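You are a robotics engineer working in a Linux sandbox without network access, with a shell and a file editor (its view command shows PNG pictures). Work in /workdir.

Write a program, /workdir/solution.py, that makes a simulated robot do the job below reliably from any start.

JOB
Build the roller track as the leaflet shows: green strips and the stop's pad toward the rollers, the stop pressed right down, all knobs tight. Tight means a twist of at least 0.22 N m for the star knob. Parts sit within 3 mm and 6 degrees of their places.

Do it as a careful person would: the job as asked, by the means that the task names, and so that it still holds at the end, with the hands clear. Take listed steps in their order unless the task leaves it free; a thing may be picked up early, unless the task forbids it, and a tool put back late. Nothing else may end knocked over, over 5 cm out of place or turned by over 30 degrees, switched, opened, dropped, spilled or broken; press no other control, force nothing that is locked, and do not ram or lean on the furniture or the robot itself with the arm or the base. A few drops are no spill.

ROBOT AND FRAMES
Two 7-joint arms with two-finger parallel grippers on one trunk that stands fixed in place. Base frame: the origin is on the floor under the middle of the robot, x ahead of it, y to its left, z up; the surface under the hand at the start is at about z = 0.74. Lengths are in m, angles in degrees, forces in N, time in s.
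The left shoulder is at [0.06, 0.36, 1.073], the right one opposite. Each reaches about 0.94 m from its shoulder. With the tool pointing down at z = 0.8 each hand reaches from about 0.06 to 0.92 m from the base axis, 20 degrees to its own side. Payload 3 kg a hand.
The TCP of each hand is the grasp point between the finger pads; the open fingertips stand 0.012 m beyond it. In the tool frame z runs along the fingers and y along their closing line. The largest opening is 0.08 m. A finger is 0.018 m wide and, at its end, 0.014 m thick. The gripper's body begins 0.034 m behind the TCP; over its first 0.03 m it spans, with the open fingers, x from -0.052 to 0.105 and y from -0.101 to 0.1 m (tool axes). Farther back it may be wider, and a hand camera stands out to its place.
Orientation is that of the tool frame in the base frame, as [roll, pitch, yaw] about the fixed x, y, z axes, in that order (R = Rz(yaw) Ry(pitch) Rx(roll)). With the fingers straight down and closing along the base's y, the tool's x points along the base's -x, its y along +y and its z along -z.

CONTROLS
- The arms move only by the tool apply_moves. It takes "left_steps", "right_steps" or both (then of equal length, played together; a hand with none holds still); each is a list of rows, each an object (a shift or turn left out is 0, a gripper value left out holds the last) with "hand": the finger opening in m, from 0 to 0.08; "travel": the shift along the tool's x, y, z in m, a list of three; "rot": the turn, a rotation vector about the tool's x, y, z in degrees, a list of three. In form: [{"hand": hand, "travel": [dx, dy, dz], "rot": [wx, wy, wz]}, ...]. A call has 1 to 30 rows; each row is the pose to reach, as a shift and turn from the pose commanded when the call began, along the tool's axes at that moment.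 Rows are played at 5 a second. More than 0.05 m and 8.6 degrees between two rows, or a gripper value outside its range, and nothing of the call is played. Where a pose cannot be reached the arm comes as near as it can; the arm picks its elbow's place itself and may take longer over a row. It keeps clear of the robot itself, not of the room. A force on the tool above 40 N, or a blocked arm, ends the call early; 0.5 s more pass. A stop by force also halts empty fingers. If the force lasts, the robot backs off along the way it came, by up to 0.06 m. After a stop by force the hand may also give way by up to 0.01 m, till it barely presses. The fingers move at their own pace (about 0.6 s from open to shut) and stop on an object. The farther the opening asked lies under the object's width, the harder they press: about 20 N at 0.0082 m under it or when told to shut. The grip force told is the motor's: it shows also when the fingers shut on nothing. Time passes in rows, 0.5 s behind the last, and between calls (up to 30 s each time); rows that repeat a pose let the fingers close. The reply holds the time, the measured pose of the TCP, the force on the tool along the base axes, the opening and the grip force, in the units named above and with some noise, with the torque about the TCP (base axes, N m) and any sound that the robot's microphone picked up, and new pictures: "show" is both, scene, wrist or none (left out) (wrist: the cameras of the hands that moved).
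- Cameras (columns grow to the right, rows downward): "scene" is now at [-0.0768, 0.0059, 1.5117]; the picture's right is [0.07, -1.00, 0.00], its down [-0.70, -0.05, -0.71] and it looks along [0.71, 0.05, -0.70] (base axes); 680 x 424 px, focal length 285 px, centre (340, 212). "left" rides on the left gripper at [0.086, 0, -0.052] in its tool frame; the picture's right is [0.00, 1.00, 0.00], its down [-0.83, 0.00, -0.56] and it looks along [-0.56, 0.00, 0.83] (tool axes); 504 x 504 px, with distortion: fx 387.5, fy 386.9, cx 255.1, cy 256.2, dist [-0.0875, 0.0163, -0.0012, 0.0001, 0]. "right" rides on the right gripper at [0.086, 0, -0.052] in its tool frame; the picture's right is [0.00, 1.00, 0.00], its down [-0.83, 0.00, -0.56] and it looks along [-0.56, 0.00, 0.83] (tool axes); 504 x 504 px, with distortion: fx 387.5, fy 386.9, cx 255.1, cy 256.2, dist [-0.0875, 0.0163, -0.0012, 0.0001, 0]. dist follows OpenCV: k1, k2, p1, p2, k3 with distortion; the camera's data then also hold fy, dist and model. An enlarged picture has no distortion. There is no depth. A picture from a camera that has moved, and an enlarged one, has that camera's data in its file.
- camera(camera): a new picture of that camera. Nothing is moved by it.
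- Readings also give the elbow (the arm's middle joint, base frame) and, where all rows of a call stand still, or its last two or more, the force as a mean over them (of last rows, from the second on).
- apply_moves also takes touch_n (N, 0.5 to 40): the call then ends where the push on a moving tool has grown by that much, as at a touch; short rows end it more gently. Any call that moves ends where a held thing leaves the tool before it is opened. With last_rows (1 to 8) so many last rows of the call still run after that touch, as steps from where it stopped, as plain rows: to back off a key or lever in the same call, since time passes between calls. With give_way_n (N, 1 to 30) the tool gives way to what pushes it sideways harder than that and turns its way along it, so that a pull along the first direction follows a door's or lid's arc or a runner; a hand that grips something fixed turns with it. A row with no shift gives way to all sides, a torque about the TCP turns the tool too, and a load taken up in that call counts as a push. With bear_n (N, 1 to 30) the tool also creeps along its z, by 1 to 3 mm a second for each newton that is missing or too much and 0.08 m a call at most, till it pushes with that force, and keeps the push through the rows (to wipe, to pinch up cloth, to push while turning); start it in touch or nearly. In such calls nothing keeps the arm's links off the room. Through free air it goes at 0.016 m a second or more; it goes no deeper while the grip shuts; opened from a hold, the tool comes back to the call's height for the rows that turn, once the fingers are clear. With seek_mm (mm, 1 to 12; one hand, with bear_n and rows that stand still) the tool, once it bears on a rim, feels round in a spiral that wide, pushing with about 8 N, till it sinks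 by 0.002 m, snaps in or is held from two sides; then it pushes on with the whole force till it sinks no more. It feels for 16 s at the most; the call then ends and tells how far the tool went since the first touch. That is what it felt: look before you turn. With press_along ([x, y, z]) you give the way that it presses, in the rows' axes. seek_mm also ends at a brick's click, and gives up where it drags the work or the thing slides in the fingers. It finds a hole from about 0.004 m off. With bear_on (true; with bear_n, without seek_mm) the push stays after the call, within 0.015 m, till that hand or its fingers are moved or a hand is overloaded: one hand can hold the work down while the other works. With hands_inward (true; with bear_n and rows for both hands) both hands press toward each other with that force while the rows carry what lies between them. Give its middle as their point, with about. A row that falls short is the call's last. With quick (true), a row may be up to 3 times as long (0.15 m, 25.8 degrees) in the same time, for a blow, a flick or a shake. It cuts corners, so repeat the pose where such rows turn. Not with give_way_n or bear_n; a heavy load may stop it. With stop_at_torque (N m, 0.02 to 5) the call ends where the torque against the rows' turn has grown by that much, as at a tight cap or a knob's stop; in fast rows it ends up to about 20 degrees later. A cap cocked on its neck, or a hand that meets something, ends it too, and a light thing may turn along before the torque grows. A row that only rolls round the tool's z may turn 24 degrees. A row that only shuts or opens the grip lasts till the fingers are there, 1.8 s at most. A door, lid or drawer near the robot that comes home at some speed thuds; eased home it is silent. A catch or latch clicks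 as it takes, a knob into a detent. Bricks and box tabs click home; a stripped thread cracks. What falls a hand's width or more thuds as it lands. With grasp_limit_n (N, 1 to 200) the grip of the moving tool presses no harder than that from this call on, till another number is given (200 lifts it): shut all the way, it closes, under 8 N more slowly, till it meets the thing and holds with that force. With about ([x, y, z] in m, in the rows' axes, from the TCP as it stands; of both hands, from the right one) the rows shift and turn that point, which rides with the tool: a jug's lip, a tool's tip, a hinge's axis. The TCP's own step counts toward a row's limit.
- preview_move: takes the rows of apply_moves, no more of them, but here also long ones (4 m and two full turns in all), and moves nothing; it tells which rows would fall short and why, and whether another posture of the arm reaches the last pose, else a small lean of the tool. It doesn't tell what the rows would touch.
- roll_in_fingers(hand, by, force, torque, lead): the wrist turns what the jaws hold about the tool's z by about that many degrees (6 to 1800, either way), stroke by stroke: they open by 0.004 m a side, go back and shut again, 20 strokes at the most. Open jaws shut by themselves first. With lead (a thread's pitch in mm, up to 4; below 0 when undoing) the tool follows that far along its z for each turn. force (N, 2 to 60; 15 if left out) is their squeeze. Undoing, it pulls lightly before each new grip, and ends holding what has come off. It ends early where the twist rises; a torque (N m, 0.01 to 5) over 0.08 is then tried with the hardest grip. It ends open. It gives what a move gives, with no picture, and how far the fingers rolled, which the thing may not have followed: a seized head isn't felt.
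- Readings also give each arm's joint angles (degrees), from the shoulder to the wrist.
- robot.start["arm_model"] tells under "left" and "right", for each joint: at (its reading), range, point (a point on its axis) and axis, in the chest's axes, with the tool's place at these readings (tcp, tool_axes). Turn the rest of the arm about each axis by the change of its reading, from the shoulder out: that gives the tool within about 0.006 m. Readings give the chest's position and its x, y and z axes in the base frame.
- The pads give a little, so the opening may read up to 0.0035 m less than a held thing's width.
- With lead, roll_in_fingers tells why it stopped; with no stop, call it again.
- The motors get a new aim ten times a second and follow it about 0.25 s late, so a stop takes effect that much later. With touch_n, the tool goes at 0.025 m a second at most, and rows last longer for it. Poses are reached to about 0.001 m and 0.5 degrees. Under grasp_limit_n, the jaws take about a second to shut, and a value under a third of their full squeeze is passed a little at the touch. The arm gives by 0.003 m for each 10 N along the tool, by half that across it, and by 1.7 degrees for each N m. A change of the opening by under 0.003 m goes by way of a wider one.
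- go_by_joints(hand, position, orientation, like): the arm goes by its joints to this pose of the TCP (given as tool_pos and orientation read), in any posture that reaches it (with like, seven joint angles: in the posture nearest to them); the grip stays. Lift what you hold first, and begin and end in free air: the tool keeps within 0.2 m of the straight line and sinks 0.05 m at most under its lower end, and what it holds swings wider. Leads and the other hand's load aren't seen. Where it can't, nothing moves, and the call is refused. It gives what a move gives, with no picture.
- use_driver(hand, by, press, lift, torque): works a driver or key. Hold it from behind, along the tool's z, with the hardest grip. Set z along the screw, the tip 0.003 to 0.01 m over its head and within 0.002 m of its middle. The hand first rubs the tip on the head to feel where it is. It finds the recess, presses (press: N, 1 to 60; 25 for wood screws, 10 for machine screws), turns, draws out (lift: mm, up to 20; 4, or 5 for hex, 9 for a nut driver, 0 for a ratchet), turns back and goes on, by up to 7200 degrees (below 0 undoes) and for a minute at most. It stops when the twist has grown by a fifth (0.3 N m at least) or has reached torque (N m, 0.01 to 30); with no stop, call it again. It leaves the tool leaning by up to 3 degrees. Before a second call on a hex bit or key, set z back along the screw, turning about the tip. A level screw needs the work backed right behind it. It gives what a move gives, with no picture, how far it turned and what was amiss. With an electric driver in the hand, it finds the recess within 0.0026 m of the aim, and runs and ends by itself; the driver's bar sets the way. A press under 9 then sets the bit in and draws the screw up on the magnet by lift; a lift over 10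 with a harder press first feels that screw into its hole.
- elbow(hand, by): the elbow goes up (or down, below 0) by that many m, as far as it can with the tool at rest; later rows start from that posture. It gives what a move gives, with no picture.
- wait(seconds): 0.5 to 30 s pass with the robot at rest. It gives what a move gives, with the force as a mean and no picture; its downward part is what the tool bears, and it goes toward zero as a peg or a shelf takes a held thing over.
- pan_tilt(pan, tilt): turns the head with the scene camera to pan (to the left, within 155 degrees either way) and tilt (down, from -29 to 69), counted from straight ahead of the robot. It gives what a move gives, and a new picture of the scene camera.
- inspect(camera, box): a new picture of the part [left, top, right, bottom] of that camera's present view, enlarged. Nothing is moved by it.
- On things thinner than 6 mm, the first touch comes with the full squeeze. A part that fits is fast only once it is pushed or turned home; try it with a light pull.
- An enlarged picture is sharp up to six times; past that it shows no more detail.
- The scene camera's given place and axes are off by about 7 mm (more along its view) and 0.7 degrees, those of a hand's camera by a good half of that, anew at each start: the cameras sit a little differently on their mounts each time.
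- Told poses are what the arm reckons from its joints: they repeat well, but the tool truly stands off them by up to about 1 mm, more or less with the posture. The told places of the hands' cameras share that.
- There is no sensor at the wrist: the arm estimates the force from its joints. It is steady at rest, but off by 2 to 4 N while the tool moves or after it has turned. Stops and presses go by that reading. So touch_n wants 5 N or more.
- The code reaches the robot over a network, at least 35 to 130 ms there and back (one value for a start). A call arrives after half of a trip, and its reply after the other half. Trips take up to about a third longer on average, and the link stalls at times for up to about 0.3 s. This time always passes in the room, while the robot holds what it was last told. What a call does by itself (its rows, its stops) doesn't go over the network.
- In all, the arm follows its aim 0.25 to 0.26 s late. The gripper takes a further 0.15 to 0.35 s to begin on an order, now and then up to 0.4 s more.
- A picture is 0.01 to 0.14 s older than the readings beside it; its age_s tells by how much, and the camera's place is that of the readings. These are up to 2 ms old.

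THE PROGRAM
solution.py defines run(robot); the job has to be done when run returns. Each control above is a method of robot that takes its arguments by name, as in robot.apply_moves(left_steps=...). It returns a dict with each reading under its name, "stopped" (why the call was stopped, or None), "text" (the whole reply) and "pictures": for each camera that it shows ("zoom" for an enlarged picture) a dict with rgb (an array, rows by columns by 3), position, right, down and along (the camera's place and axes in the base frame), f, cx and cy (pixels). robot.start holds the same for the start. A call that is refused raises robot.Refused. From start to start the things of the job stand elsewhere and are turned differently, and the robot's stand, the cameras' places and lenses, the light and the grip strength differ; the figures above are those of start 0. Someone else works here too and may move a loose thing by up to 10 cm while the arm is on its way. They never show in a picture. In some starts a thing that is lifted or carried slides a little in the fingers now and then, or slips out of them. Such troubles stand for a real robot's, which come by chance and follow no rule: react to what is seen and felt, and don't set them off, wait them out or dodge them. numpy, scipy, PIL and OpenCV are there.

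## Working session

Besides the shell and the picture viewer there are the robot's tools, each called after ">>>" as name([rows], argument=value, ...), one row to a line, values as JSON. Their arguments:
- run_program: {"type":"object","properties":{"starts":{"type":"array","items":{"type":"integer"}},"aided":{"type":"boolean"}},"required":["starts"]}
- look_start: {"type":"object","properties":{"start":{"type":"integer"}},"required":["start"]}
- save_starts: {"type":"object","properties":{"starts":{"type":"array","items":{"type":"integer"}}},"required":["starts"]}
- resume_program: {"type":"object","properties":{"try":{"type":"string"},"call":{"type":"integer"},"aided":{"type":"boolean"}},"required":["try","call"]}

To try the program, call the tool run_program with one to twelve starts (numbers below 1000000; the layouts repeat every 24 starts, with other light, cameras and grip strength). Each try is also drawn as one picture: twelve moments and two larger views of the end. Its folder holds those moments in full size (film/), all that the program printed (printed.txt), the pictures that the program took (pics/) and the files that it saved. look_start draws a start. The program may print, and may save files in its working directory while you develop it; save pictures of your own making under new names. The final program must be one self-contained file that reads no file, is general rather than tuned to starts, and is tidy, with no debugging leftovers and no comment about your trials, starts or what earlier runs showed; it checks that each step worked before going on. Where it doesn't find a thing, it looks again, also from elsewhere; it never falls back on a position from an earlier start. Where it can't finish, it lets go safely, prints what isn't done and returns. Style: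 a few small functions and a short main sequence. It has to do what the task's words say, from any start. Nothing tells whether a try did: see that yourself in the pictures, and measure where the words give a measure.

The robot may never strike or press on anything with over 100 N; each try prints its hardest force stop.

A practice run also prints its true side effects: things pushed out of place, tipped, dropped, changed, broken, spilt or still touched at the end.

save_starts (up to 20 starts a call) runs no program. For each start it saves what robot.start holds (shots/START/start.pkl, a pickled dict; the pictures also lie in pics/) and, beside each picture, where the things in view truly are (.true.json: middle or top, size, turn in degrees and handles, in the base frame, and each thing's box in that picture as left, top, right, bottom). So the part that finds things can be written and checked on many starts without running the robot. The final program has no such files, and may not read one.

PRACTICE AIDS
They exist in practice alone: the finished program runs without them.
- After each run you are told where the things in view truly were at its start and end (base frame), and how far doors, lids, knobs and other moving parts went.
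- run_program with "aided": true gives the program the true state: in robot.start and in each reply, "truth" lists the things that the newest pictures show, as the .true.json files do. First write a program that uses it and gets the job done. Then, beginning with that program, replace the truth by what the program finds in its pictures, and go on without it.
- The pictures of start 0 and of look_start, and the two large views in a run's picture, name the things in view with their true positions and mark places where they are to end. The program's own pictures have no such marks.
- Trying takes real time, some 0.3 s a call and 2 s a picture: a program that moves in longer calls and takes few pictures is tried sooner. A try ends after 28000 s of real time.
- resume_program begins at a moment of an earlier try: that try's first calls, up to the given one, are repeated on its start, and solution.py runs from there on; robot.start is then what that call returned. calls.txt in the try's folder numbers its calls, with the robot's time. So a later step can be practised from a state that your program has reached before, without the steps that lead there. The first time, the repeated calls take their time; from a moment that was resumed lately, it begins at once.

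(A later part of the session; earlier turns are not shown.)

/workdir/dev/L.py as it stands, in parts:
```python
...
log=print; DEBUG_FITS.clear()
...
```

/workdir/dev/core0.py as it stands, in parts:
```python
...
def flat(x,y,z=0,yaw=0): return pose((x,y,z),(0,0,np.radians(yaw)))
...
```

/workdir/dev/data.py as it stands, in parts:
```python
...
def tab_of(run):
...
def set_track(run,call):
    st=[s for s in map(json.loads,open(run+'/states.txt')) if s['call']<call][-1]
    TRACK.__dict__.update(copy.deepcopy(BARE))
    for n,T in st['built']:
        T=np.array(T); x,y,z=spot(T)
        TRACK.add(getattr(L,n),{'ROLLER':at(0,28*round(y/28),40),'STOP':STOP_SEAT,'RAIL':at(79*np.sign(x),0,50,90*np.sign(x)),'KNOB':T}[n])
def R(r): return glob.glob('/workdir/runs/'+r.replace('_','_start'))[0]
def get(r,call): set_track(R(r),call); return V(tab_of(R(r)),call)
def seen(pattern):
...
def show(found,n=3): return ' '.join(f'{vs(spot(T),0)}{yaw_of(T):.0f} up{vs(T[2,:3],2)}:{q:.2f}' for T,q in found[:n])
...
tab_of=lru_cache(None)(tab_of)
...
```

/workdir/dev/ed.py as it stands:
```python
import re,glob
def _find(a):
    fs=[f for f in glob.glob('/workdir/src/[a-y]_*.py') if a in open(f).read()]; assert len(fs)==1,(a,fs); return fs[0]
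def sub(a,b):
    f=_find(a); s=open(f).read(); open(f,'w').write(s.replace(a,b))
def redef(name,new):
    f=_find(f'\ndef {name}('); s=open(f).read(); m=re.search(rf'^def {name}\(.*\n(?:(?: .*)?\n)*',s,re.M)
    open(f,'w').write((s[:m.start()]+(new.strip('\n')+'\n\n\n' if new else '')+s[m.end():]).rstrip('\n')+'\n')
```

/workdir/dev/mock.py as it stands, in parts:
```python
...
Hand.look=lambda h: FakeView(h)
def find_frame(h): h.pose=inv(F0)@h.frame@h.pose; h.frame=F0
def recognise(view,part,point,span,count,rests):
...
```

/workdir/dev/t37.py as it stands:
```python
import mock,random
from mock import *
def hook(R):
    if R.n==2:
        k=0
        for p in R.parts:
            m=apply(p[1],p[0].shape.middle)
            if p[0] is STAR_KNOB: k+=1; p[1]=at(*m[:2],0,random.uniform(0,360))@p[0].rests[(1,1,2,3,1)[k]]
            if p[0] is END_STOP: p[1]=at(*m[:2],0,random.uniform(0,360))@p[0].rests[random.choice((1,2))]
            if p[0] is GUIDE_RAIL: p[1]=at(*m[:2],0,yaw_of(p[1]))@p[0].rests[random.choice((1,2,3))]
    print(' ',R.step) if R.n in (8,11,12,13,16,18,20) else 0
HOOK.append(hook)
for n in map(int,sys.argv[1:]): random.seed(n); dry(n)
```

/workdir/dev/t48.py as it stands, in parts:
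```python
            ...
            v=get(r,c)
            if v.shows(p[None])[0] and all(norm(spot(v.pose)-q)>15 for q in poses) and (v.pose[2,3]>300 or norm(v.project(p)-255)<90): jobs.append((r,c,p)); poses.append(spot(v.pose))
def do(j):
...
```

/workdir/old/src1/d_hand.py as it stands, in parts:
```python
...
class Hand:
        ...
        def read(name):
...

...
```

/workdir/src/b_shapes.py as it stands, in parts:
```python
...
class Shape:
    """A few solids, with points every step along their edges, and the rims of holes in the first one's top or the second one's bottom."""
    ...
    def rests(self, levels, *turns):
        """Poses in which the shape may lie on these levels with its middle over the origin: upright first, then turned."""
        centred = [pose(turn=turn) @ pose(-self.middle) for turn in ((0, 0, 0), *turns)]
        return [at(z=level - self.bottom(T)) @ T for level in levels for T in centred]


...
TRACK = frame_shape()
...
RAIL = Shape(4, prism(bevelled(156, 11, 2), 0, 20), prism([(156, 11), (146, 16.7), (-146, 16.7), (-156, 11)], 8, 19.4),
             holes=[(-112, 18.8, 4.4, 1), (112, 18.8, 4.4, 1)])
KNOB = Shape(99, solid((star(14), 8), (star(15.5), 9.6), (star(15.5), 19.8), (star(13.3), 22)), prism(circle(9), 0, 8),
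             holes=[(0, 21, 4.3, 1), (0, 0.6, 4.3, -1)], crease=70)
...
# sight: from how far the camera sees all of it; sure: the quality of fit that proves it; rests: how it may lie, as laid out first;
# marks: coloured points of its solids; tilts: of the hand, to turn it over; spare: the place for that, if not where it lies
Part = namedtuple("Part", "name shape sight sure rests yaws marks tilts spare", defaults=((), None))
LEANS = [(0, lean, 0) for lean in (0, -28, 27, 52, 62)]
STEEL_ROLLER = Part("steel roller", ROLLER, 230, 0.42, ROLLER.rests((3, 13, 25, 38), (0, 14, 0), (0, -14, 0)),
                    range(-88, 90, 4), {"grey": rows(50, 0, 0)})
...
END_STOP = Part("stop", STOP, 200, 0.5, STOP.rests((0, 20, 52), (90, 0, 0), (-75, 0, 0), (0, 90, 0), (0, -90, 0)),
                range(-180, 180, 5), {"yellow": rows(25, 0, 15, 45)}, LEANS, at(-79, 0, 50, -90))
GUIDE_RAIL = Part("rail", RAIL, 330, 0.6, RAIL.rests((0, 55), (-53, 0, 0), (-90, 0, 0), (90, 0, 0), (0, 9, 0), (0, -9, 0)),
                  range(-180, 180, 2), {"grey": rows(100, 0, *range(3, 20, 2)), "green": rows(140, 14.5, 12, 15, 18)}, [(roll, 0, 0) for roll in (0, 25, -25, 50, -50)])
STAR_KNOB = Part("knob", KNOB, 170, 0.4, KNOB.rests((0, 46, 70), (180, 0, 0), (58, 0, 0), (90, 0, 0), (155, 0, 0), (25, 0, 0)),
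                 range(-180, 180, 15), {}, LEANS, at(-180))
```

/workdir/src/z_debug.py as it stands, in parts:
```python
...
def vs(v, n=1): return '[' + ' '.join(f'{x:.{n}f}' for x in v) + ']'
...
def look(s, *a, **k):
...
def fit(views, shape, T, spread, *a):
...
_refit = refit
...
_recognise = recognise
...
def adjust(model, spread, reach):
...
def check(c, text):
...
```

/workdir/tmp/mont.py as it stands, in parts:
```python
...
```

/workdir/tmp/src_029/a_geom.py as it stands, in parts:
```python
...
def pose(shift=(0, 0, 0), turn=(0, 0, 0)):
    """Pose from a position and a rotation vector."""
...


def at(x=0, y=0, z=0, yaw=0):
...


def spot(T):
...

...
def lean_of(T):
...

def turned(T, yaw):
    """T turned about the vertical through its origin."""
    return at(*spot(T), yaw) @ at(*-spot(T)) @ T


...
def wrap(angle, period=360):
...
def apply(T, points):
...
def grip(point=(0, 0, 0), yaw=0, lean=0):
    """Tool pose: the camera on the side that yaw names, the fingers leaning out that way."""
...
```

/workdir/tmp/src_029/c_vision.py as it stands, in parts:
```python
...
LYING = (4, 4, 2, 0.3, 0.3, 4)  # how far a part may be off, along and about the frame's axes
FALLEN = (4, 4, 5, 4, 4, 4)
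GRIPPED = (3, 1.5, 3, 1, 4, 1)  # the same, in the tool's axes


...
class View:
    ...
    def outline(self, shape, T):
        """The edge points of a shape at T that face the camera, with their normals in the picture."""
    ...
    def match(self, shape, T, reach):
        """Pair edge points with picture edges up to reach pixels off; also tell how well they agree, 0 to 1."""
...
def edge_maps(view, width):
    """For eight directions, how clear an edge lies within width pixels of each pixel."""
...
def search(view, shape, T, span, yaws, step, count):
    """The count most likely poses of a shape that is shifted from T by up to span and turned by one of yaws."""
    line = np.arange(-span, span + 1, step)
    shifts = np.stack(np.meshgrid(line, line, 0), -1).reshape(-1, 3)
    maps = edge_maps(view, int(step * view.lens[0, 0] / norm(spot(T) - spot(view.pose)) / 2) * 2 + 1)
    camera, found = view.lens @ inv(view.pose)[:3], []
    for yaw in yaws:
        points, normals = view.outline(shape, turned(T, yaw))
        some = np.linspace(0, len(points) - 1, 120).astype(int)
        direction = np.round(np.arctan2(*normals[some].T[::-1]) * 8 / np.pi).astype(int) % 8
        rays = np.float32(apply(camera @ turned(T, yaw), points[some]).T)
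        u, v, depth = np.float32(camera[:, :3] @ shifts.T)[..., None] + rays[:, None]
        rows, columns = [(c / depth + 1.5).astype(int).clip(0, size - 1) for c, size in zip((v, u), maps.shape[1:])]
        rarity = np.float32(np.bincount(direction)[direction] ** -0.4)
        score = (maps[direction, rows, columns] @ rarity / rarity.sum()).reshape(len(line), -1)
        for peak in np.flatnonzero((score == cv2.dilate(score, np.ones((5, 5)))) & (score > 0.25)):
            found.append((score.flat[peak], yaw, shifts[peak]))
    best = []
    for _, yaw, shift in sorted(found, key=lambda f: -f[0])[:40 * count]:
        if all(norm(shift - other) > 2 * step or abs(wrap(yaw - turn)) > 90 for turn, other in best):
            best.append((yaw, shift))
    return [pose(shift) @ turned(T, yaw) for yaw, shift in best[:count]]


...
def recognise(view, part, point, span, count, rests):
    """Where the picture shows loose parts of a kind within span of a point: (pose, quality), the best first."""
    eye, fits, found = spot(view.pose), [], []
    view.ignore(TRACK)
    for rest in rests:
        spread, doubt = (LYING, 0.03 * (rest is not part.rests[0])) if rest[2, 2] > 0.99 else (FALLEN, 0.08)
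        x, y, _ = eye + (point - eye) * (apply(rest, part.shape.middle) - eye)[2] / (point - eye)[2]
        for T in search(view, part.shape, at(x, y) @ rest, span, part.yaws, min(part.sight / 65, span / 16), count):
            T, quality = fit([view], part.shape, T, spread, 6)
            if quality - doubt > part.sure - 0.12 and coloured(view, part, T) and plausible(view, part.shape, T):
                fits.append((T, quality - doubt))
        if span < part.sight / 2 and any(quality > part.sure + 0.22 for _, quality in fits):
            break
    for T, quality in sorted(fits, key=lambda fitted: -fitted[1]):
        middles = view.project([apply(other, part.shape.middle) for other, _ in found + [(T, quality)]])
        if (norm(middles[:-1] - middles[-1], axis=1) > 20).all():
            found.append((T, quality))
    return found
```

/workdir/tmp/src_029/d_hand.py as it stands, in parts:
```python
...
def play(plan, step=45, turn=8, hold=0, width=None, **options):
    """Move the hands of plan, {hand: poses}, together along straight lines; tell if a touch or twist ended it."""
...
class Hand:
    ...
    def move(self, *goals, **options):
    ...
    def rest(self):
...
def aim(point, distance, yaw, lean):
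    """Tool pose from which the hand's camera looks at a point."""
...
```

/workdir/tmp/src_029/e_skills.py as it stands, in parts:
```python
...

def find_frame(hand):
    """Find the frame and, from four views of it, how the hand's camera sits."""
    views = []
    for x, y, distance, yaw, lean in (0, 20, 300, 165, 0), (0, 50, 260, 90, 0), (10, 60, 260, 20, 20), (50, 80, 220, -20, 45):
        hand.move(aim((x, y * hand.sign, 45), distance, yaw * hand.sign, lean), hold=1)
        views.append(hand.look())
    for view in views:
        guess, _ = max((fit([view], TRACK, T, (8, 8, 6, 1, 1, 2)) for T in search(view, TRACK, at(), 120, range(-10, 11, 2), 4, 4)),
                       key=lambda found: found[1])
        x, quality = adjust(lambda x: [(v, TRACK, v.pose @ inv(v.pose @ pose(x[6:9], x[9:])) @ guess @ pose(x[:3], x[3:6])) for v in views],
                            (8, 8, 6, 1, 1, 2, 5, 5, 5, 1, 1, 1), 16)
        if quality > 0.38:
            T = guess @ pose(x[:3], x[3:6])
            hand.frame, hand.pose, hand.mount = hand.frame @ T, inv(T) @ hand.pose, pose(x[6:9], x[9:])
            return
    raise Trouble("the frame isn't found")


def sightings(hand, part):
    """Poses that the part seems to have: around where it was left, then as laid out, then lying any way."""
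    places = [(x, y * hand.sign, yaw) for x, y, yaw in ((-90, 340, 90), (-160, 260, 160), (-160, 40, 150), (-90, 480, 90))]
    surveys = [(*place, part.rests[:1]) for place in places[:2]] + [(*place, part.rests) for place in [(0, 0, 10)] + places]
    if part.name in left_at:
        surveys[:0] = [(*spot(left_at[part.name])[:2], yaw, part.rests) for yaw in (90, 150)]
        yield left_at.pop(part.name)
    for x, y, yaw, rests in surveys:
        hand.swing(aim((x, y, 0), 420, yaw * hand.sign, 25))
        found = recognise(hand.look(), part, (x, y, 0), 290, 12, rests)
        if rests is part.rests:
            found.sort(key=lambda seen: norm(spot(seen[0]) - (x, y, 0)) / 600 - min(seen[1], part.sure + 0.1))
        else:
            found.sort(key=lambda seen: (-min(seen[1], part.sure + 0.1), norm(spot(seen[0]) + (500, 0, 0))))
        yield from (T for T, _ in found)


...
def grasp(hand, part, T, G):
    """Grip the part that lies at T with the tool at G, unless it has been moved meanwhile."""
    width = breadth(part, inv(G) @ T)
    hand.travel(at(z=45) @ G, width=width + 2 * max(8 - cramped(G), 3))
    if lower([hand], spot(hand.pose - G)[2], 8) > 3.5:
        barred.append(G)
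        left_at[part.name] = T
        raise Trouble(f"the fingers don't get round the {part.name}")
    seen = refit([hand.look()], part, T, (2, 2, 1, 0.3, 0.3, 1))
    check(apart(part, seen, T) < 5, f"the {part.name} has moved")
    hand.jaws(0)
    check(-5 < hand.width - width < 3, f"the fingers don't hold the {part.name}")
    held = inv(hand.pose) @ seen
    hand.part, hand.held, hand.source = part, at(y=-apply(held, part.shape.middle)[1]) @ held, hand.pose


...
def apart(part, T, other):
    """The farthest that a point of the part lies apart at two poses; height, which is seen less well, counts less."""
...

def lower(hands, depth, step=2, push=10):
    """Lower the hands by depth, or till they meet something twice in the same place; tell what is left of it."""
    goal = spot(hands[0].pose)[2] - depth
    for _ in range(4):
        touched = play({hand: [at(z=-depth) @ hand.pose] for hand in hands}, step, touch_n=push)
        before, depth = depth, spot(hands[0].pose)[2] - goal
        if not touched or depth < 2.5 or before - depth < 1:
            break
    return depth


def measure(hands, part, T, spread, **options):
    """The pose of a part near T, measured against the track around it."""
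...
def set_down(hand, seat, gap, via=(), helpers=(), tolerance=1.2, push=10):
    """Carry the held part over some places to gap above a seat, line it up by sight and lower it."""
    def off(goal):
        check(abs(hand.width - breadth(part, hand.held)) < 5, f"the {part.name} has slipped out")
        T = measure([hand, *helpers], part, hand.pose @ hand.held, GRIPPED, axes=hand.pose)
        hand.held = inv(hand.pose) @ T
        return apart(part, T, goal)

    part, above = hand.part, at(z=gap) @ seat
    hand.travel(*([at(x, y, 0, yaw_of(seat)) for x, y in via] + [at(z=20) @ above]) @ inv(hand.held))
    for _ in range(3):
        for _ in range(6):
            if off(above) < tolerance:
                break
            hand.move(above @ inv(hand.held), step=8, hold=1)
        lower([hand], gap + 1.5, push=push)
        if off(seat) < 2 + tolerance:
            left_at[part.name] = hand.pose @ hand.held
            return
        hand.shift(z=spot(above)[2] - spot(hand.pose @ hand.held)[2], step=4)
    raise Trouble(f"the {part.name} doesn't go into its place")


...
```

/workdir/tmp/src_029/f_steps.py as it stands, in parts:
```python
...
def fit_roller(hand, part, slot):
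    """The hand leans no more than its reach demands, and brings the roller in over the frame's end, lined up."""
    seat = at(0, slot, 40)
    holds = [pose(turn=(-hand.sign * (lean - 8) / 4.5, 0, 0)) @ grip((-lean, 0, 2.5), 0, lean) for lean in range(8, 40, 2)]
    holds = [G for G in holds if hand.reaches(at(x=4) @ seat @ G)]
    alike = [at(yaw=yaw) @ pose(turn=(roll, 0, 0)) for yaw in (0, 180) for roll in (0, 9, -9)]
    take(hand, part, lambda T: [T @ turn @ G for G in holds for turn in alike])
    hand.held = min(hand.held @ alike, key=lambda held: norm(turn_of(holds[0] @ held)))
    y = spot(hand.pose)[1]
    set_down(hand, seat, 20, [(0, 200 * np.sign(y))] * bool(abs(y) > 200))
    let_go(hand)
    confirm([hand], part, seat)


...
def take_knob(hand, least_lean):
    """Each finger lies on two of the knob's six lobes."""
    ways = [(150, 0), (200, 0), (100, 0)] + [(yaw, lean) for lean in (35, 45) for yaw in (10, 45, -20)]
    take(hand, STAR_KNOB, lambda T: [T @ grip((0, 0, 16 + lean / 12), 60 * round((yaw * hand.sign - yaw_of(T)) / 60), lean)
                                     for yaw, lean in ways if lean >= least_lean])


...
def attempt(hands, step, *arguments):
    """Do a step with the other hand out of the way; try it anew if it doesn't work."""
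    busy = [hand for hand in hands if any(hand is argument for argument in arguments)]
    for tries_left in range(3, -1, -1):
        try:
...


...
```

```bash
cd /workdir/dev && export OMP_NUM_THREADS=1 && cat > t50.py <<'E'
# height left after lowering, by part
from data import *
import collections
H=collections.defaultdict(list)
for run in sorted(glob.glob('/workdir/runs/029*')+glob.glob('/workdir/runs/025*')):
    ls=open(run+'/log.txt').read().split('\n'); step=''
    for i,l in enumerate(ls):
        if l.startswith('STEP'): step=l.split()[2]
        m=re.match(r'\s+fit measure (\d+)_. (\w+) .* at \[(.*?)\]',l)
        if m:
            w=[float(x) for x in re.findall(r' w (\S+)',ls[i-1]+ls[i+1]+(ls[i+2] if m[2]=='KNOB' else ''))]
            if len(w)>1 and w[-1]-w[0]>5: H[step].append(float(m[3].split()[2]))
for k,v in H.items(): v=sorted(v); print(k,len(v),v[:3],v[len(v)//2],v[-8:])
E
python3 t50.py; cd ..; grep -h -A1 "TROUBLE.*\(has moved\|isn't seen\)" runs/02[14589]*/log.txt | grep "fit \(grasp\|take\)" | cut -c1-110; cat dev/L.py
```

```text
fit_roller 138 [35.1, 36.9, 37.4] 40.1 [42.1, 42.1, 42.2, 42.3, 42.7, 43.0, 43.0, 43.7]
pass_stop 21 [49.3, 49.4, 49.4] 49.7 [49.9, 49.9, 50.0, 50.0, 50.1, 50.1, 50.3, 50.3]
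fit_stop 21 [40.8, 40.9, 41.0] 41.6 [41.6, 41.7, 41.8, 41.8, 41.9, 42.0, 42.1, 42.3]
pass_far_rail 9 [54.6, 54.7, 54.7] 54.8 [54.7, 54.7, 54.8, 54.8, 54.8, 54.9, 55.0, 55.5]
fit_near_rail 19 [49.0, 49.0, 49.2] 49.6 [49.7, 49.7, 49.8, 49.9, 50.0, 50.0, 50.3, 50.4]
pass_knob 18 [-1.3, -1.1, -1.0] -0.3 [-0.2, -0.2, -0.1, 0.2, 0.4, 0.8, 0.8, 1.4]
start_knob 64 [74.5, 74.8, 75.2] 77.4 [78.7, 79.0, 81.1, 81.5, 81.8, 81.9, 81.9, 83.2]
fit_far_rail 11 [54.3, 54.3, 54.3] 54.5 [54.3, 54.4, 54.5, 54.5, 54.5, 54.6, 54.8, 55.0]
    fit take 0746_r KNOB n72 d [2.6 -1.9 -1.0] [-0.0 0.0 0.1] at [-76.1 -114.5 76.4] [-2.0 0.7 115.4] q 0.22
    fit take 0275_l KNOB n80 d [-3.5 6.0 -0.5] [-0.0 -0.0 0.1] at [-168.2 4.9 -1.8] [-1.0 -0.9 -10.1] q 0.01
    fit take 0282_l KNOB n80 d [1.2 -1.9 -0.1] [-0.0 -0.0 0.1] at [-163.9 -2.7 -1.1] [0.1 -0.0 16.5] q 0.01
    fit take 0186_l RAIL n80 d [10.4 -0.6 -1.2] [-0.1 -0.3 0.9] at [-186.1 171.4 -1.9] [0.1 -0.3 -89.8] q 0.02
    fit take 0740_r KNOB n74 d [3.8 -1.2 -3.0] [-0.0 -0.3 1.2] at [-174.9 -335.8 -3.5] [-0.0 -0.3 1.1] q 0.26
    fit take 0149_l STOP n80 d [0.1 -3.4 3.7] [-0.1 0.1 0.7] at [-187.1 367.3 4.0] [-0.1 0.1 -28.7] q 0.09
    fit take 0157_r ROLLER n74 d [0.7 -0.1 -3.7] [-0.0 -0.3 0.5] at [7.2 -191.7 37.1] [-0.0 -0.3 0.3] q 0.25
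    fit take 0186_r ROLLER n78 d [0.7 -0.2 -2.9] [-1.0 0.2 -0.2] at [7.1 -191.9 37.9] [-1.0 0.2 -0.2] q 0.24
    fit take 0285_l KNOB n80 d [1.2 -3.3 1.4] [0.3 0.1 1.1] at [-164.2 -3.8 -0.0] [0.3 0.4 -28.9] q 0.01
    fit grasp 0292_r KNOB n80 d [2.9 -5.9 1.5] [-0.3 -0.2 0.5] at [-162.2 -451.8 1.0] [0.1 -0.5 -147.4] q 0.05
    fit grasp 0189_l RAIL n80 d [1.6 -0.1 0.1] [0.0 0.0 -0.1] at [-197.8 294.6 -0.5] [-0.0 0.0 -90.3] q 0.03
import glob,json,sys,time
sys.path.insert(0,'/workdir/tmp')
from mont import mont
for _f in sorted(glob.glob('/workdir/src/[a-y]_*.py'))+['/workdir/src/z_debug.py']: exec(compile(open(_f).read(),_f,'exec'))
log=print; DEBUG_FITS.clear()
def load(f):
    f=f.replace('.png','')
    d=json.load(open(f+'.json')); d['rgb']=cv2.imread(f+'.png')[:,:,::-1].copy(); return d
CAM=pose((86,0,-52),turn_of(np.c_[(0,1,0),(-.8269,0,-.5623),(-.5623,0,.8269)]))
def view(f,mount=np.eye(4),w=80,cover=(),frame=np.eye(4)):
    v=View(load(f),frame,np.eye(4),[]); v.tool=v.pose@inv(CAM); v.pose=v.pose@mount
    v.cover=[(FINGER,v.tool@at(yaw=y)@at(y=w/2)) for y in (0,180)]+list(cover); v.name=f
    return v
import re
def truth(s,name):
    th={}
    for f in glob.glob(f'/workdir/shots/{s%24}/pics/*.true.json'):
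        for o in json.load(open(f))['things']:
            if o['name']==name: th[tuple(o['centre'])]=o
    return [np.r_[1000*np.array(o['centre']),o['yaw']] for o in th.values()]
def cal(run,side):
    for l in open(run+'/log.txt'):
        if l.startswith('CAL '+side):
            n=[float(x) for x in re.findall(r'-?\d+\.?\d*',l)]; return pose(n[:3],n[3:6]),pose(n[6:9],n[9:12])
def views_of(run):
    run=glob.glob(f'/workdir/runs/{run}*')[0] if '/' not in run else run
    rows=[json.loads(l) for l in open(run+'/views.txt')]
    pics=[f for f in sorted(glob.glob(run+'/pics/*.png'),key=lambda f:int(os.path.basename(f).split('_')[0])) if not os.path.basename(f).startswith('000') and ('left' in f or 'right' in f)]
    out={}
    for name,F,M,P,w in rows:
        F,M,P=map(np.array,(F,M,P))
        for f in pics:
            d=json.load(open(f[:-4]+'.json'))
            if norm(1000*np.array(d['position'])-spot(F@P@CAM))<1.5 and os.path.basename(f).split('_')[1][0]==name[-1]:
                out[int(name[:4])]=(f,F,M,P,w,name); pics.remove(f); break
    return out
def V(tab,n):
    f,F,M,P,w,name=tab[n]; v=View(load(f),F,M,[(FINGER,P@at(yaw=y)@at(y=w/2)) for y in (0,180)]); v.tool=P; v.name=name; return v
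def crop(v,items,centre,half,scale=5):
    im=overlay(v,items,scale); u=(v.project(np.array([centre],float))[0]*scale).astype(int); h=half*scale
    im=cv2.copyMakeBorder(im,h,h,h,h,0); return im[u[1]:u[1]+2*h,u[0]:u[0]+2*h]
def tune(make,p0,data,rounds=4,prior=0.6):
    """data: (view,T,spread); fits shape parameters and poses"""
    from scipy.optimize import least_squares
    p=np.array(p0,float); Ts=[T for _,T,_ in data]; X=np.zeros((len(data),6))
    for r in range(rounds):
        sh=make(*p); J=[]
        for d in np.eye(len(p))*0.00002:
            o=make(*(p+d)); assert len(o.points)==len(sh.points),d; J.append((o.points-sh.points)/0.00002)
        J=np.array(J); key={tuple(q):i for i,q in enumerate(sh.points)}
        TT=lambda i,x: at(*spot(Ts[i]))@pose(x[:3],x[3:])@at(*-spot(Ts[i]))@Ts[i]
        M=[v.match(sh,TT(i,X[i]),(6,4,3,2.5,2,2)[r]) for i,(v,_,_) in enumerate(data)]; I=[[key[tuple(q)] for q in m[0]] for m in M]
        def res(y):
            dp=y[:len(p)]; x=y[len(p):].reshape(-1,6); P=sh.points+np.tensordot(dp,J,1)
            return np.concatenate([((v.project(apply(TT(i,x[i]),P[I[i]]))-M[i][1])*M[i][2]).sum(1) for i,(v,_,_) in enumerate(data)]+[.5*(p+dp-p0)/prior]+[np.tile(.3*x[i]/s,6) for i,(_,_,s) in enumerate(data)])
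        y=least_squares(res,np.r_[0*p,X.ravel()],loss='soft_l1',f_scale=.5,max_nfev=12).x; p=p+y[:len(p)]; X=y[len(p):].reshape(-1,6)
        print(r,p,np.array([m[3] for m in M]))
    print(X); return p,[TT(i,X[i]) for i in range(len(data))]
```

```bash
cd /workdir/dev && export OMP_NUM_THREADS=1 && python3 - <<'E'
from ed import *
sub('''GRIPPED = (3, 1.5, 3, 1, 4, 1)  # the same, in the tool's axes
''','')
sub('''FALLEN = (4, 4, 5, 4, 4, 4)
''','')
sub('''# marks: coloured points of its solids; tilts: of the hand, to turn it over; spare: the place for that, if not where it lies
Part = namedtuple("Part", "name shape sight sure rests yaws marks tilts spare", defaults=((), None))''',
'''# marks: coloured points of its solids; tilts: of the hand, to turn it over; spare: the place for that, if not where it lies;
# slack: how far it may be off in the fingers, along and about the tool's axes
Part = namedtuple("Part", "name shape sight sure rests yaws marks tilts spare slack", defaults=((), None, (3, 1.5, 3, 1, 4, 1)))''')
sub('''KNOB.rests((0, 46, 70), (180, 0, 0), (58, 0, 0), (90, 0, 0), (155, 0, 0), (25, 0, 0)),
                 range(-180, 180, 15), {}, LEANS, at(-180))''',
'''KNOB.rests((0, 46, 70), (180, 0, 0), *[(tilt, 0, spin) for tilt in (52, 90, 155, 25) for spin in (0, 30)]),
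                 range(-180, 180, 15), {}, LEANS, at(-180), (2, 1, 2, 0.3, 0.3, 0.3))''')
sub("centred = [pose(turn=turn) @ pose(-self.middle) for turn in ((0, 0, 0), *turns)]","centred = [pose(turn=(x, y, 0)) @ at(yaw=spin) @ pose(-self.middle) for x, y, spin in ((0, 0, 0), *turns)]")
sub("(0, 9, 0), (0, -9, 0)),","*[(0, tilt, 0) for tilt in (9, -9, 18, -18)]),")
sub("KNOB = Shape(99,","KNOB = Shape(3,")
sub('''        spread, doubt = (LYING, 0.03 * (rest is not part.rests[0])) if rest[2, 2] > 0.99 else (FALLEN, 0.08)''',
'''        spread, doubt = (LYING, 0.03 * (rest is not part.rests[0])) if rest[2, 2] > 0.99 else (fallen, 0.08)''')
sub('''    eye, fits, found = spot(view.pose), [], []
''','''    eye, fallen, fits, found = spot(view.pose), (4, 4, 5) + 3 * (max(4, 0.6 * part.yaws.step),), [], []
''')
sub('''def turned(T, yaw):
    """T turned about the vertical through its origin."""
    return at(*spot(T), yaw) @ at(*-spot(T)) @ T''','''def turned(T, yaw, point=(0, 0, 0)):
    """T turned about the vertical through one of its points."""
    return at(*apply(T, point), yaw) @ at(*-apply(T, point)) @ T''')
sub('''    camera, found = view.lens @ inv(view.pose)[:3], []
    for yaw in yaws:
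        points, normals = view.outline(shape, turned(T, yaw))''','''    camera, poses, found = view.lens @ inv(view.pose)[:3], {yaw: turned(T, yaw, shape.middle) for yaw in yaws}, []
    for yaw in yaws:
        points, normals = view.outline(shape, poses[yaw])''')
sub("apply(camera @ turned(T, yaw), points[some])","apply(camera @ poses[yaw], points[some])")
sub("pose(shift) @ turned(T, yaw) for","pose(shift) @ poses[yaw] for")
sub("hand.pose @ hand.held, GRIPPED, axes","hand.pose @ hand.held, part.slack, axes")
sub("if off(seat) < 2 + tolerance:","if off(seat) < 2 + tolerance and spot(hand.pose @ hand.held - seat)[2] < 3.5 * tolerance:")
redef('lower','''
def lower(hands, depth, step=2, push=10):
    """Lower the hands by depth, or till they meet something twice in the same place; tell what is left of it."""
    goal, before = spot(hands[0].pose)[2] - depth, np.inf
    for _ in range(4):
        touched = play({hand: [at(z=-depth) @ hand.pose] for hand in hands}, step, touch_n=push)
        depth = spot(hands[0].pose)[2] - goal
        if not touched or depth < 2.5 or before - depth < 1:
            break
        before = depth
    return depth
''')
redef('find_frame','''
def find_frame(hand):
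    """Find the frame and, from four views of it, how the hand's camera sits."""
    views, fits = [], []
    for x, y, distance, yaw, lean in (0, 20, 300, 165, 0), (0, 50, 260, 90, 0), (10, 60, 260, 20, 20), (50, 80, 220, -20, 45):
        hand.move(aim((x, y * hand.sign, 45), distance, yaw * hand.sign, lean), hold=1)
        views.append(hand.look())
    for view in views:
        guess, _ = max((fit([view], TRACK, T, (8, 8, 6, 1, 1, 2)) for T in search(view, TRACK, at(), 120, range(-10, 11, 2), 4, 4)),
                       key=lambda found: found[1])
        x, quality = adjust(lambda x: [(v, TRACK, v.pose @ inv(v.pose @ pose(x[6:9], x[9:])) @ guess @ pose(x[:3], x[3:6])) for v in views],
                            (8, 8, 6, 1, 1, 2, 5, 5, 5, 1, 1, 1), 16)
        fits.append((quality, guess @ pose(x[:3], x[3:6]), pose(x[6:9], x[9:])))
    quality, T, mount = max(fits, key=lambda found: found[0])
    check(quality > 0.38, "the frame isn't found")
    hand.frame, hand.pose, hand.mount = hand.frame @ T, inv(T) @ hand.pose, mount
''')
sub("range(3, -1, -1)","range(6, -1, -1)")
sub("grip((-lean, 0, 2.5), 0, lean)","grip((-lean, 0, 2 + lean / 8), 0, lean)")
sub("norm(spot(seen[0]) + (500, 0, 0))","norm(spot(seen[0]) - (-760, 360 * hand.sign, 0))")
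sub("for yaw, lean in ways if lean >= least_lean])","for yaw, lean in ways if lean >= least_lean and spot(T)[2] < 5])")
E
cat > t51.py <<'E'
from data import *
from multiprocessing import Pool
def do(j):
    r,c=j; c=min(tab_of(R(r)),key=lambda k:abs(k-c)); v=get(r,c); t=time.time(); K=STAR_KNOB; e,d=spot(v.pose),v.pose[:3,2]
    f=L._recognise(v,K,e-d*(e[2]-12)/d[2],40,4,K.rests)
    return f'{r}:{c} {time.time()-t:.0f}s '+show(f,2)
if __name__=='__main__':
    for s in Pool(2).imap(do,[('029_79',288),('029_79',293),('029_82',353),('029_82',358),('029_82',363),('029_82',342),('025_56',499),('025_70',624),('029_80',509),('029_73',270)]): print(s,flush=True)
E
time python3 t51.py
```

```text
029_79:288 1s [-149 -394 6]-165 up[0.27 0.74 0.62]:0.64
029_79:293 1s [-148 -394 6]-166 up[0.26 0.74 0.62]:0.63
029_82:353 7s [-195 -7 5]125 up[0.48 0.62 0.62]:0.57
029_82:358 1s [-195 -7 5]125 up[0.48 0.62 0.62]:0.64
029_82:363 1s [-195 -6 5]87 up[-0.22 0.76 0.61]:0.63
029_82:342 1s [15 232 20]159 up[-0.00 -0.03 -1.00]:0.75
025_56:499 1s [-177 -334 21]120 up[-0.01 0.02 -1.00]:0.68
025_70:624 7s [37 -256 21]-35 up[-0.03 -0.00 -1.00]:0.62
029_80:509 7s 
029_73:270 0s [-239 -457 -1]-123 up[0.00 -0.00 1.00]:0.77 [-245 -467 1]-180 up[-0.00 0.00 1.00]:0.29
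real	0m15.889s
user	0m25.717s
sys	0m1.304s
```

```bash
cd /workdir/dev && export OMP_NUM_THREADS=1 && sed -i "s/(v.pose\[2,3\]>300 or norm(v.project(p)-255)<90)/v.pose[2,3]>300/" t48.py && time timeout 560 python3 t48.py
```

```text
029_79:291 far hid0 142s k0.88 k0.83 k0.80 **0.60 t52 e1**
029_79:503 far hid0 131s k0.92 k0.75 **0.65 t52 e0** 0.35
029_82:356 far hid0 124s **0.56 t55 e7**
029_82:361 far hid0 131s **0.49 t54 e1** 0.48 0.36
029_82:368 far hid0 142s **0.35 t0 e7**
029_82:373 far hid0 151s **0.62 t53 e3**
029_82:385 far hid0 138s **0.53 t55 e1** 0.48 0.43
029_82:340 far hid0 132s **0.71 t175 e2** 0.42
real	9m20.014s
user	0m2.145s
sys	0m0.315s
```

```bash
cd /workdir/dev && export OMP_NUM_THREADS=1 && python3 - <<'E'
from ed import *
redef('search','''
def likeness(view, maps, shape, T, shifts):
    """For each shift from T, how much of the shape's outline lies on edges; a few points sort out the hopeless ones first."""
    (points, normals), camera, score = view.outline(shape, T), view.lens @ inv(view.pose)[:3], np.ones(len(shifts))
    for count in 20, 120:
        some, hopeful = np.linspace(0, len(points) - 1, count).astype(int), score > 0.25
        direction = np.round(np.arctan2(*normals[some].T[::-1]) * 8 / np.pi).astype(int) % 8
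        u, v, depth = np.float32(camera[:, :3] @ shifts[hopeful].T)[..., None] + np.float32(apply(camera @ T, points[some]).T)[:, None]
        rows, columns = [(c / depth + 1.5).astype(int).clip(0, size - 1) for c, size in zip((v, u), maps.shape[1:])]
        rarity = np.float32(np.bincount(direction)[direction] ** -0.4)
        score[hopeful] = maps[direction, rows, columns] @ rarity / rarity.sum()
    return score


def search(view, shape, T, span, yaws, step, count):
    """The count most likely poses of a shape that is shifted from T by up to span and turned by one of yaws."""
    line = np.arange(-span, span + 1, step)
    shifts = np.stack(np.meshgrid(line, line, 0), -1).reshape(-1, 3)
    maps = edge_maps(view, int(step * view.lens[0, 0] / norm(spot(T) - spot(view.pose)) / 2) * 2 + 1)
    found, best = [], []
    for yaw in yaws:
        score = likeness(view, maps, shape, turned(T, yaw, shape.middle), shifts).reshape(len(line), -1)
        for peak in np.flatnonzero((score == cv2.dilate(score, np.ones((5, 5)))) & (score > 0.25)):
            found.append((score.flat[peak], yaw, shifts[peak]))
    for _, yaw, shift in sorted(found, key=lambda f: -f[0])[:40 * count]:
        if all(norm(shift - other) > 2 * step or abs(wrap(yaw - turn)) > 90 for turn, other in best):
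            best.append((yaw, shift))
    return [pose(shift) @ turned(T, yaw, shape.middle) for yaw, shift in best[:count]]
''')
E
time timeout 560 python3 t48.py
```

```text
029_79:291 far hid0 29s k0.88 k0.83 k0.80 **0.60 t52 e1**
029_79:503 far hid0 30s k0.92 k0.75 **0.65 t52 e0** 0.35
029_82:356 far hid0 29s **0.56 t55 e7**
029_82:361 far hid0 29s **0.49 t54 e1** 0.48 0.36
029_82:368 far hid0 33s **0.35 t0 e7**
029_82:373 far hid0 41s **0.62 t53 e3**
029_82:385 far hid0 28s **0.53 t55 e1** 0.48 0.43
029_82:340 far hid0 24s **0.71 t175 e2** 0.42
029_80:512 far hid0 25s k0.92 k0.79 **0.43 t82 e3**
029_77:303 far hid0 34s
025_56:497 far hid0 26s **0.97 t0 e1** k0.79
025_70:622 far hid0 25s **0.72 t178 e2** k0.67
029_79:611 far hid0 23s **0.92 t0 e1** 0.64
real	3m15.362s
user	6m7.873s
sys	0m6.986s
```

```bash
cd /workdir/dev && export OMP_NUM_THREADS=1 && cat > t52.py <<'E'
from data import *
from multiprocessing import Pool
K=STAR_KNOB
def both(j):
    r,c=j; c=min(tab_of(R(r)),key=lambda k:abs(k-c)); v=get(r,c); e,d=spot(v.pose),v.pose[:3,2]
    return f'{r}:{c} lean{lean_of(v.tool):.0f}',[max([q for T,q in L._recognise(v,K,e-d*(e[2]-12)/d[2],40,4,rs)]+[0]) for rs in (K.rests[:1],K.rests[1:2],K.rests[2:10])]
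def none(j):
    r,c=j; v=get(r,c); e,d=spot(v.pose),v.pose[:3,2]
    return f'{r}:{c} '+show(L._recognise(v,K,e-d*(e[2]-30)/d[2],40,4,K.rests),1)
if __name__=='__main__':
    p=Pool(2)
    for s,q in p.imap(both,[('029_82',342),('025_56',499),('025_70',624)]): print('inv',s,vs(q,2))
    near=[(r,c) for r,c,part,T,q,took in seen('029*') if took and part is K]
    res=sorted(p.map(both,near),key=lambda r:r[1][0]-max(r[1][1:]))
    for s,q in res[:6]: print('up',s,vs(q,2))
    print(len(res),sorted(round(q[0],2) for s,q in res)[:12])
    others=[(r,c) for r,c,part,T,q,took in seen('029*') if took and part is not K][::5]+[(r,c) for r,c,k,T0,T,q in fits('029*','ROLLER')][::20]
    print([s for s in p.map(none,others) if 'up' in s],len(others))
E
time python3 t52.py
```

```text
inv 029_82:342 lean35 [0.28 0.75 0.68]
inv 025_56:499 lean5 [0.37 0.68 0.40]
inv 025_70:624 lean35 [0.41 0.62 0.60]
up 029_82:342 lean35 [0.28 0.75 0.68]
up 029_78:296 lean35 [0.85 0.61 0.84]
up 029_76:270 lean35 [0.83 0.63 0.80]
up 029_81:307 lean35 [0.87 0.62 0.84]
up 029_80:293 lean35 [0.84 0.59 0.80]
up 029_75:696 lean35 [0.89 0.62 0.83]
47 [np.float64(0.28), np.float64(0.61), np.float64(0.66), np.float64(0.68), np.float64(0.7), np.float64(0.71), np.float64(0.72), np.float64(0.72), np.float64(0.73), np.float64(0.73), np.float64(0.74), np.float64(0.74)]multiprocessing.pool.RemoteTraceback: 
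"""
Traceback (most recent call last):
  File "/workdir/dev/t52.py", line 9, in none
    return f'{r}:{c} '+show(L._recognise(v,K,e-d*(e[2]-30)/d[2],40,4,K.rests),1)
                            ~~~~~~~~~~~~^^^^^^^^^^^^^^^^^^^^^^^^^^^^^^^^^^^^^
  File "/workdir/src/c_vision.py", line 173, in recognise
    for T in search(view, part.shape, at(x, y) @ rest, span, part.yaws, min(part.sight / 65, span / 16), count):
             ~~~~~~^^^^^^^^^^^^^^^^^^^^^^^^^^^^^^^^^^^^^^^^^^^^^^^^^^^^^^^^^^^^^^^^^^^^^^^^^^^^^^^^^^^^^^^^^^^^
  File "/workdir/src/c_vision.py", line 140, in search
    score = likeness(view, maps, shape, turned(T, yaw, shape.middle), shifts).reshape(len(line), -1)
            ~~~~~~~~^^^^^^^^^^^^^^^^^^^^^^^^^^^^^^^^^^^^^^^^^^^^^^^^^^^^^^^^^
  File "/workdir/src/c_vision.py", line 125, in likeness
    direction = np.round(np.arctan2(*normals[some].T[::-1]) * 8 / np.pi).astype(int) % 8
                                     ~~~~~~~^^^^^^
IndexError: index 0 is out of bounds for axis 0 with size 0
"""

The above exception was the direct cause of the following exception:

Traceback (most recent call last):
  File "/workdir/dev/t52.py", line 18, in <module>
    print([s for s in p.map(none,others) if 'up' in s],len(others))
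                      ~~~~~^^^^^^^^^^^^^
IndexError: index 0 is out of bounds for axis 0 with size 0

real	2m59.399s
user	5m21.417s
sys	0m19.777s
```

```bash
cd /workdir/dev && export OMP_NUM_THREADS=1 && python3 - <<'E'
from ed import *
sub("(fallen, 0.08)","(fallen, 0.1)")
from t52 import *
p=Pool(2)
others=[(r,c) for r,c,part,T,q,took in seen('029*') if took and part is not K][::4]+[(r,c) for r,c,k,T0,T,q in fits('029*','ROLLER') if k=='measure'][::16]
others=[o for o in others if raw(*o).pose[2,3]>120]
print(*[s for s in p.map(none,others) if 'up' in s],len(others),sep='\n')
E
```

```text
029_72:194 [-93 -29 61]106 up[-0.03 1.00 0.03]:0.36
029_76:83 [-10 -380 16]-4 up[-0.00 1.00 -0.02]:0.29
029_76:158 [-78 -42 70]-29 up[-0.00 0.00 1.00]:0.36
029_78:182 [-63 -9 61]91 up[-0.07 1.00 0.06]:0.54
029_80:67 [-58 -371 17]180 up[0.45 0.89 0.02]:0.31
029_83:26 [10 255 16]21 up[0.47 0.88 -0.02]:0.28
029_72:151 [32 -144 63]93 up[-0.18 0.98 -0.08]:0.31
029_82:39 [45 96 63]-2 up[0.43 0.90 -0.04]:0.38
029_83:59 [46 151 61]-1 up[0.45 0.89 -0.04]:0.45
45
```

```bash
cd /workdir/dev && export OMP_NUM_THREADS=1 && python3 - <<'E'
from ed import *
sub('KNOB, 170, 0.4,','KNOB, 170, 0.45,')
from data import *
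for r in '029_73','029_75','029_80':
    st=[s for s in map(json.loads,open(R(r)+'/states.txt')) if s['step']==12][0]['call']
    c,T=[(c,T) for rr,c,k,T0,T,q in fits(r.replace('_','_start'),'RAIL') if c>st and k=='measure'][0]
    vw=[get(r,c),get(r,c+1)]
    for d in 0,8,-8,20,-20,50,-50,100,-100:
        T1=L._refit(vw,GUIDE_RAIL,T@at(d),GUIDE_RAIL.slack,axes=vw[0].tool,least=0)
        print(f'{d}:{spot(inv(T)@T1)[0]:.0f}',vs([v.match(RAIL,T1,2)[3] for v in vw],2),end=' ')
    print()
E
dev/lb 029_start83 186 212 2>/dev/null || ./lb 029_start83 186 212 | cut -c1-140
```

```text
0:1 [0.72 0.88] 8:3 [0.72 0.86] -8:-2 [0.83 0.87] 20:18 [0.77 0.39] -20:-21 [0.76 0.37] 50:49 [0.74 0.23] -50:-53 [0.30 0.47] 100:92 [0.31 0.11] -100:-101 [0.06 0.29] 
0:0 [0.93 0.79] 8:1 [0.88 0.82] -8:-2 [0.86 0.65] 20:16 [0.89 0.37] -20:-15 [0.80 0.51] 50:48 [0.84 0.17] -50:-49 [0.34 0.46] 100:93 [0.87 0.10] -100:-93 [0.11 0.18] 
0:0 [0.91 0.85] 8:2 [0.87 0.84] -8:-1 [0.85 0.76] 20:16 [0.89 0.37] -20:-15 [0.88 0.51] 50:48 [0.89 0.22] -50:-49 [0.34 0.43] 100:100 [0.31 0.10] -100:-99 [0.10 0.20] 
 #186 l 346 [-90.8 350.2 331.9] 90.1 24.9 F [-0.7 -1.8 -1.9] w 80 0
 seen 0187_l rail [-265.4 180.6 -0.4]-90:0.81
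 #188 l 355.5 [-262.2 175.7 252.7] 89.5 25.4 F [-1.2 0 -2.4] w 80 0.2
 seen 0189_l rail [-266.5 180.6 -0.6]-90:0.99
 #190 l 357.9 [-263.4 174.9 251.9] 89.8 25.1 F [-0.6 0.9 -2.6] w 80 0
 seen 0191_l rail [-266.7 180.4 -0.4]-90:0.98
 #192 l 362.1 [-263.7 180.9 62] 89.9 0.2 F [-1.1 0.5 -1] w 44 0.1
 #193 l 364.5 [-263.7 180.7 16.6] 89.9 0.2 F [0.5 -1.1 0.8] w 44 0
  grasp 0194_l RAIL n2 d [-2.4 0 -0.3] [0 0 0.1] at [-269.1 180.4 -0.7] [0 0 -90.1] q 0.71
 #195 l 366.4 [-264.1 180.8 16.7] 89.8 0.2 F [0.1 -0.2 2.4] w 27.2 37.5
 #196 l 373.2 [-192 102.3 61.8] -96.5 0.4 F [-0.4 1.1 -3.4] w 27.2 37.8
 #197 l 375.9 [-30.1 54.9 101.3] -96 0.4 F [0 1.5 -1.2] w 27.2 38.1
  m 0198_l RAIL n2 d [-1 0.1 0.6] [0.2 -0.1 0] at [-28.2 55.1 84.6] [0 -0.1 84] q 0.64 F[1.4 -0.4 -0.1]0.62
 #199 l 377.8 [-29.6 55.2 81.7] -96 0.4 F [-0.6 1.1 0.2] w 27.2 38.2
  m 0200_l RAIL n2 d [0.1 0 -0.1] [0.1 -0.1 0] at [-27.6 55.4 64.9] [0 -0.2 84] q 0.66 F[1.2 -0.4 -0.3]0.60
 #201 l 380 [-29.4 55.1 71.5] -96 0.2 F [2.3 2.3 -1.7] w 27.2 37.8
  m 0202_l RAIL n2 d [-0.1 0 -0.3] [-0.1 0 0] at [-27.4 55.4 54.3] [-0.1 -0.4 84.1] q 0.70 F[1.3 -0.4 -0.2]0.55
 #203 l 381.6 [-30.6 55.2 70.1] -96 0.7 F [1.7 1.7 -2.9] w 37.2 0
 #204 l 383.1 [-29.7 54.7 130.6] -96 0.7 F [2.4 0.4 -1.3] w 37.2 0
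 #205 l 384.6 [-29.9 54.8 199.9] -96 0.3 F [0.9 0.9 -3.9] w 79.6 0.1
 #206 l 392.1 [-21.5 217 215.8] -6.2 31.9 F [-0.6 -2.5 -2] w 79.6 0.1
 #207 r 394.6 [-54.7 -103.4 214.1] -5.7 32.2 F [1 -0.1 0.4] w 80 0.1
 #208 l 395.9 [-25.1 186.3 155.2] -6.2 32 F [1 -2.4 -4.2] w 79.6 0.1
 #208 r 395.9 [-51 -74.2 155.6] -6.3 32.3 F [0.1 -1 -0.7] w 80 0
TROUBLE 210 the rail isn't seen where it should be
  m 0209_l RAIL n80 d [-8.3 7.3 -2] [-0.2 0 -4.1] at [-35.7 62.7 52.3] [-0.3 -0.2 80] q 0.14 F[0.4 0.2 -0.4]0.63 F[0 0 -0.1]0.63
 #211 l 401.4 [-25 186.3 155.4] -6.2 32 F [0 -2.7 -3.9] w 79.6 0
 #212 l 403 [-25.4 186.2 215.9] -5.7 32.1 F [0 -2.7 -4.8] w 79.6 0
```

```bash
cd /workdir/dev && export OMP_NUM_THREADS=1 && python3 - <<'E'
from data import *
for n,p in ('RAIL',GUIDE_RAIL),('ROLLER',STEEL_ROLLER),('STOP',END_STOP),('KNOB',STAR_KNOB):
    a=sorted((round(apart(p,T0,T),1),q) for r,c,k,T0,T,q in fits('029*',n) if k=='grasp' and q>.26); print(n,len(a),[(float(x),q) for x,q in a[-6:]], sorted(q for _,q in a)[:6])
E
```

```text
RAIL 24 [(0.9, 0.95), (1.0, 0.77), (2.7, 0.71), (4.6, 0.39), (7.8, 0.38), (10.9, 0.39)] [0.38, 0.39, 0.39, 0.71, 0.77, 0.82]
ROLLER 69 [(1.2, 0.72), (1.3, 0.52), (1.3, 0.72), (1.4, 0.59), (1.6, 0.55), (3.0, 0.61)] [0.48, 0.48, 0.49, 0.51, 0.51, 0.51]
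STOP 23 [(0.7, 0.67), (0.7, 0.77), (0.8, 0.71), (0.8, 0.73), (0.9, 0.73), (1.1, 0.7)] [0.54, 0.63, 0.63, 0.64, 0.64, 0.66]
KNOB 47 [(0.8, 0.46), (0.9, 0.46), (0.9, 0.67), (1.0, 0.54), (1.1, 0.37), (1.8, 0.37)] [0.33, 0.37, 0.37, 0.37, 0.38, 0.39]
```

```bash
cd /workdir/dev && export OMP_NUM_THREADS=1 && python3 - <<'E'
from ed import *
sub('''    check(apart(part, seen, T) < 5, f"the {part.name} has moved")''','''    leeway = 2 if part is GUIDE_RAIL and spot(T)[2] < 2 else 5  # a rail's ends are out of view: a long shift may show but little
    check(apart(part, seen, T) < leeway, f"the {part.name} has moved")''')
from data import *
cs=[c for r,c,part,T,q,took in seen('029_start83') if part is GUIDE_RAIL and c>210][:6]
for c in cs:
    v=get('029_83',c); e,d=spot(v.pose),v.pose[:3,2]; far=v.pose[2,3]>400; t=time.time()
    print(c,far,vs(e,0),show(L._recognise(v,GUIDE_RAIL,e-d*(e[2]-55*(not far))/d[2],290 if far else 40,12 if far else 4,GUIDE_RAIL.rests),2),round(time.time()-t))
E
./lb 029_start83 211 232 x | cut -c1-150
```

```text
220 True [-79 138 400] [-29 165 73]-94 up[0.03 -0.99 0.13]:0.74 [-32 133 74]-94 up[0.04 -0.99 0.13]:0.73 34
222 False [-158 185 374]  7
224 False [-153 197 370]  6
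236 True [-90 403 416] [-16 164 48]84 up[-0.27 -0.05 0.96]:0.83 [-290 392 7]90 up[-0.01 -0.87 0.49]:0.57 30
238 False [-15 109 340] [-17 165 49]84 up[-0.24 -0.01 0.97]:0.87 3
240 False [-156 185 371]  6
 seen 0218_l rail
 seen 0220_l rail [-29.4 165.6 73.1]-94:0.78 up[0 -1 0.1] [-31.8 133.6 74.3]-94:0.75 up[0 -1 0.1]
 seen 0222_l rail [-31.3 148.1 68.8]-91:0.64 up[0 -1 0.2] [-26.2 163.1 66]83:0.52 up[-0.3 0.1 1]
 seen 0224_l rail [-31.5 149 68.7]-91:0.67 up[0 -1 0.1] [-24.7 164.4 64.1]83:0.54 up[-0.3 0 1]
  grasp 0227_l RAIL n42 d [3.8 0.8 -0.1] [-0.1 0 -2.6] at [-27.8 149.9 68.7] [-62.6 64.9 -76.3] q 0.39
TROUBLE 227 the rail has moved
```

```bash
cd /workdir && dev/pm 3 0.9 029_83:220o 029_83:222 029_83:238
```

```text
(no output)
```

View /workdir/tmp/m.jpg

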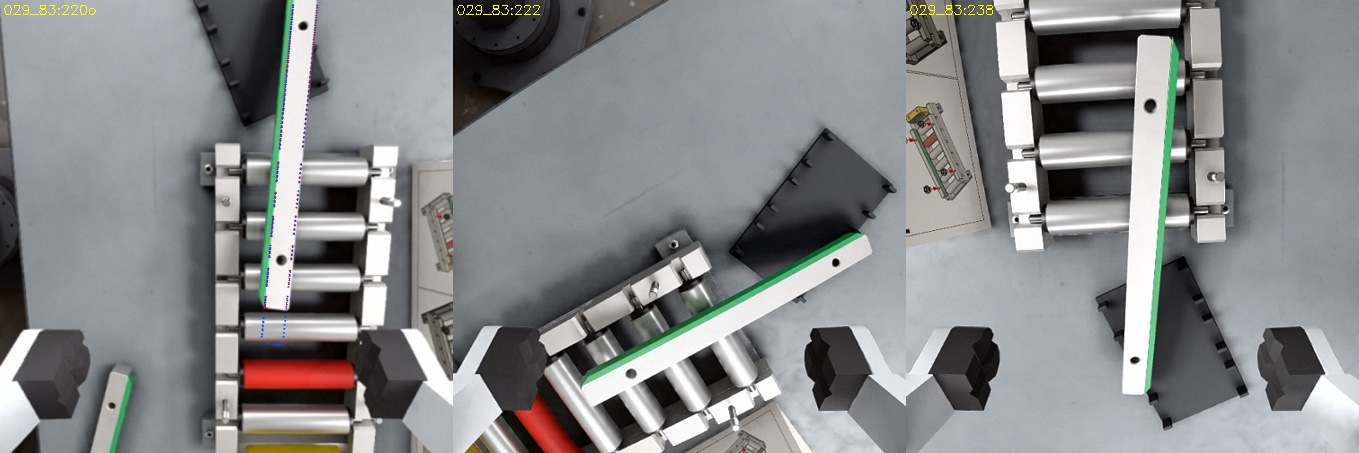

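```bash
cd /workdir/dev && export OMP_NUM_THREADS=1 && grep -n "FALLEN\|GRIPPED" ../src/*.py mock.py t37.py; (time python3 mock.py 0 5 11 2>&1 | tail -12 | cut -c1-200) 2>&1 & (python3 t37.py 2>&1 | tail -30 | cut -c1-220 > ../tmp/t37.txt); wait; cat ../tmp/t37.txt
```

```text
0 247 1697 
5 246 1680 
11 246 1673 

real	0m23.618s
user	0m22.431s
sys	0m1.150s
```

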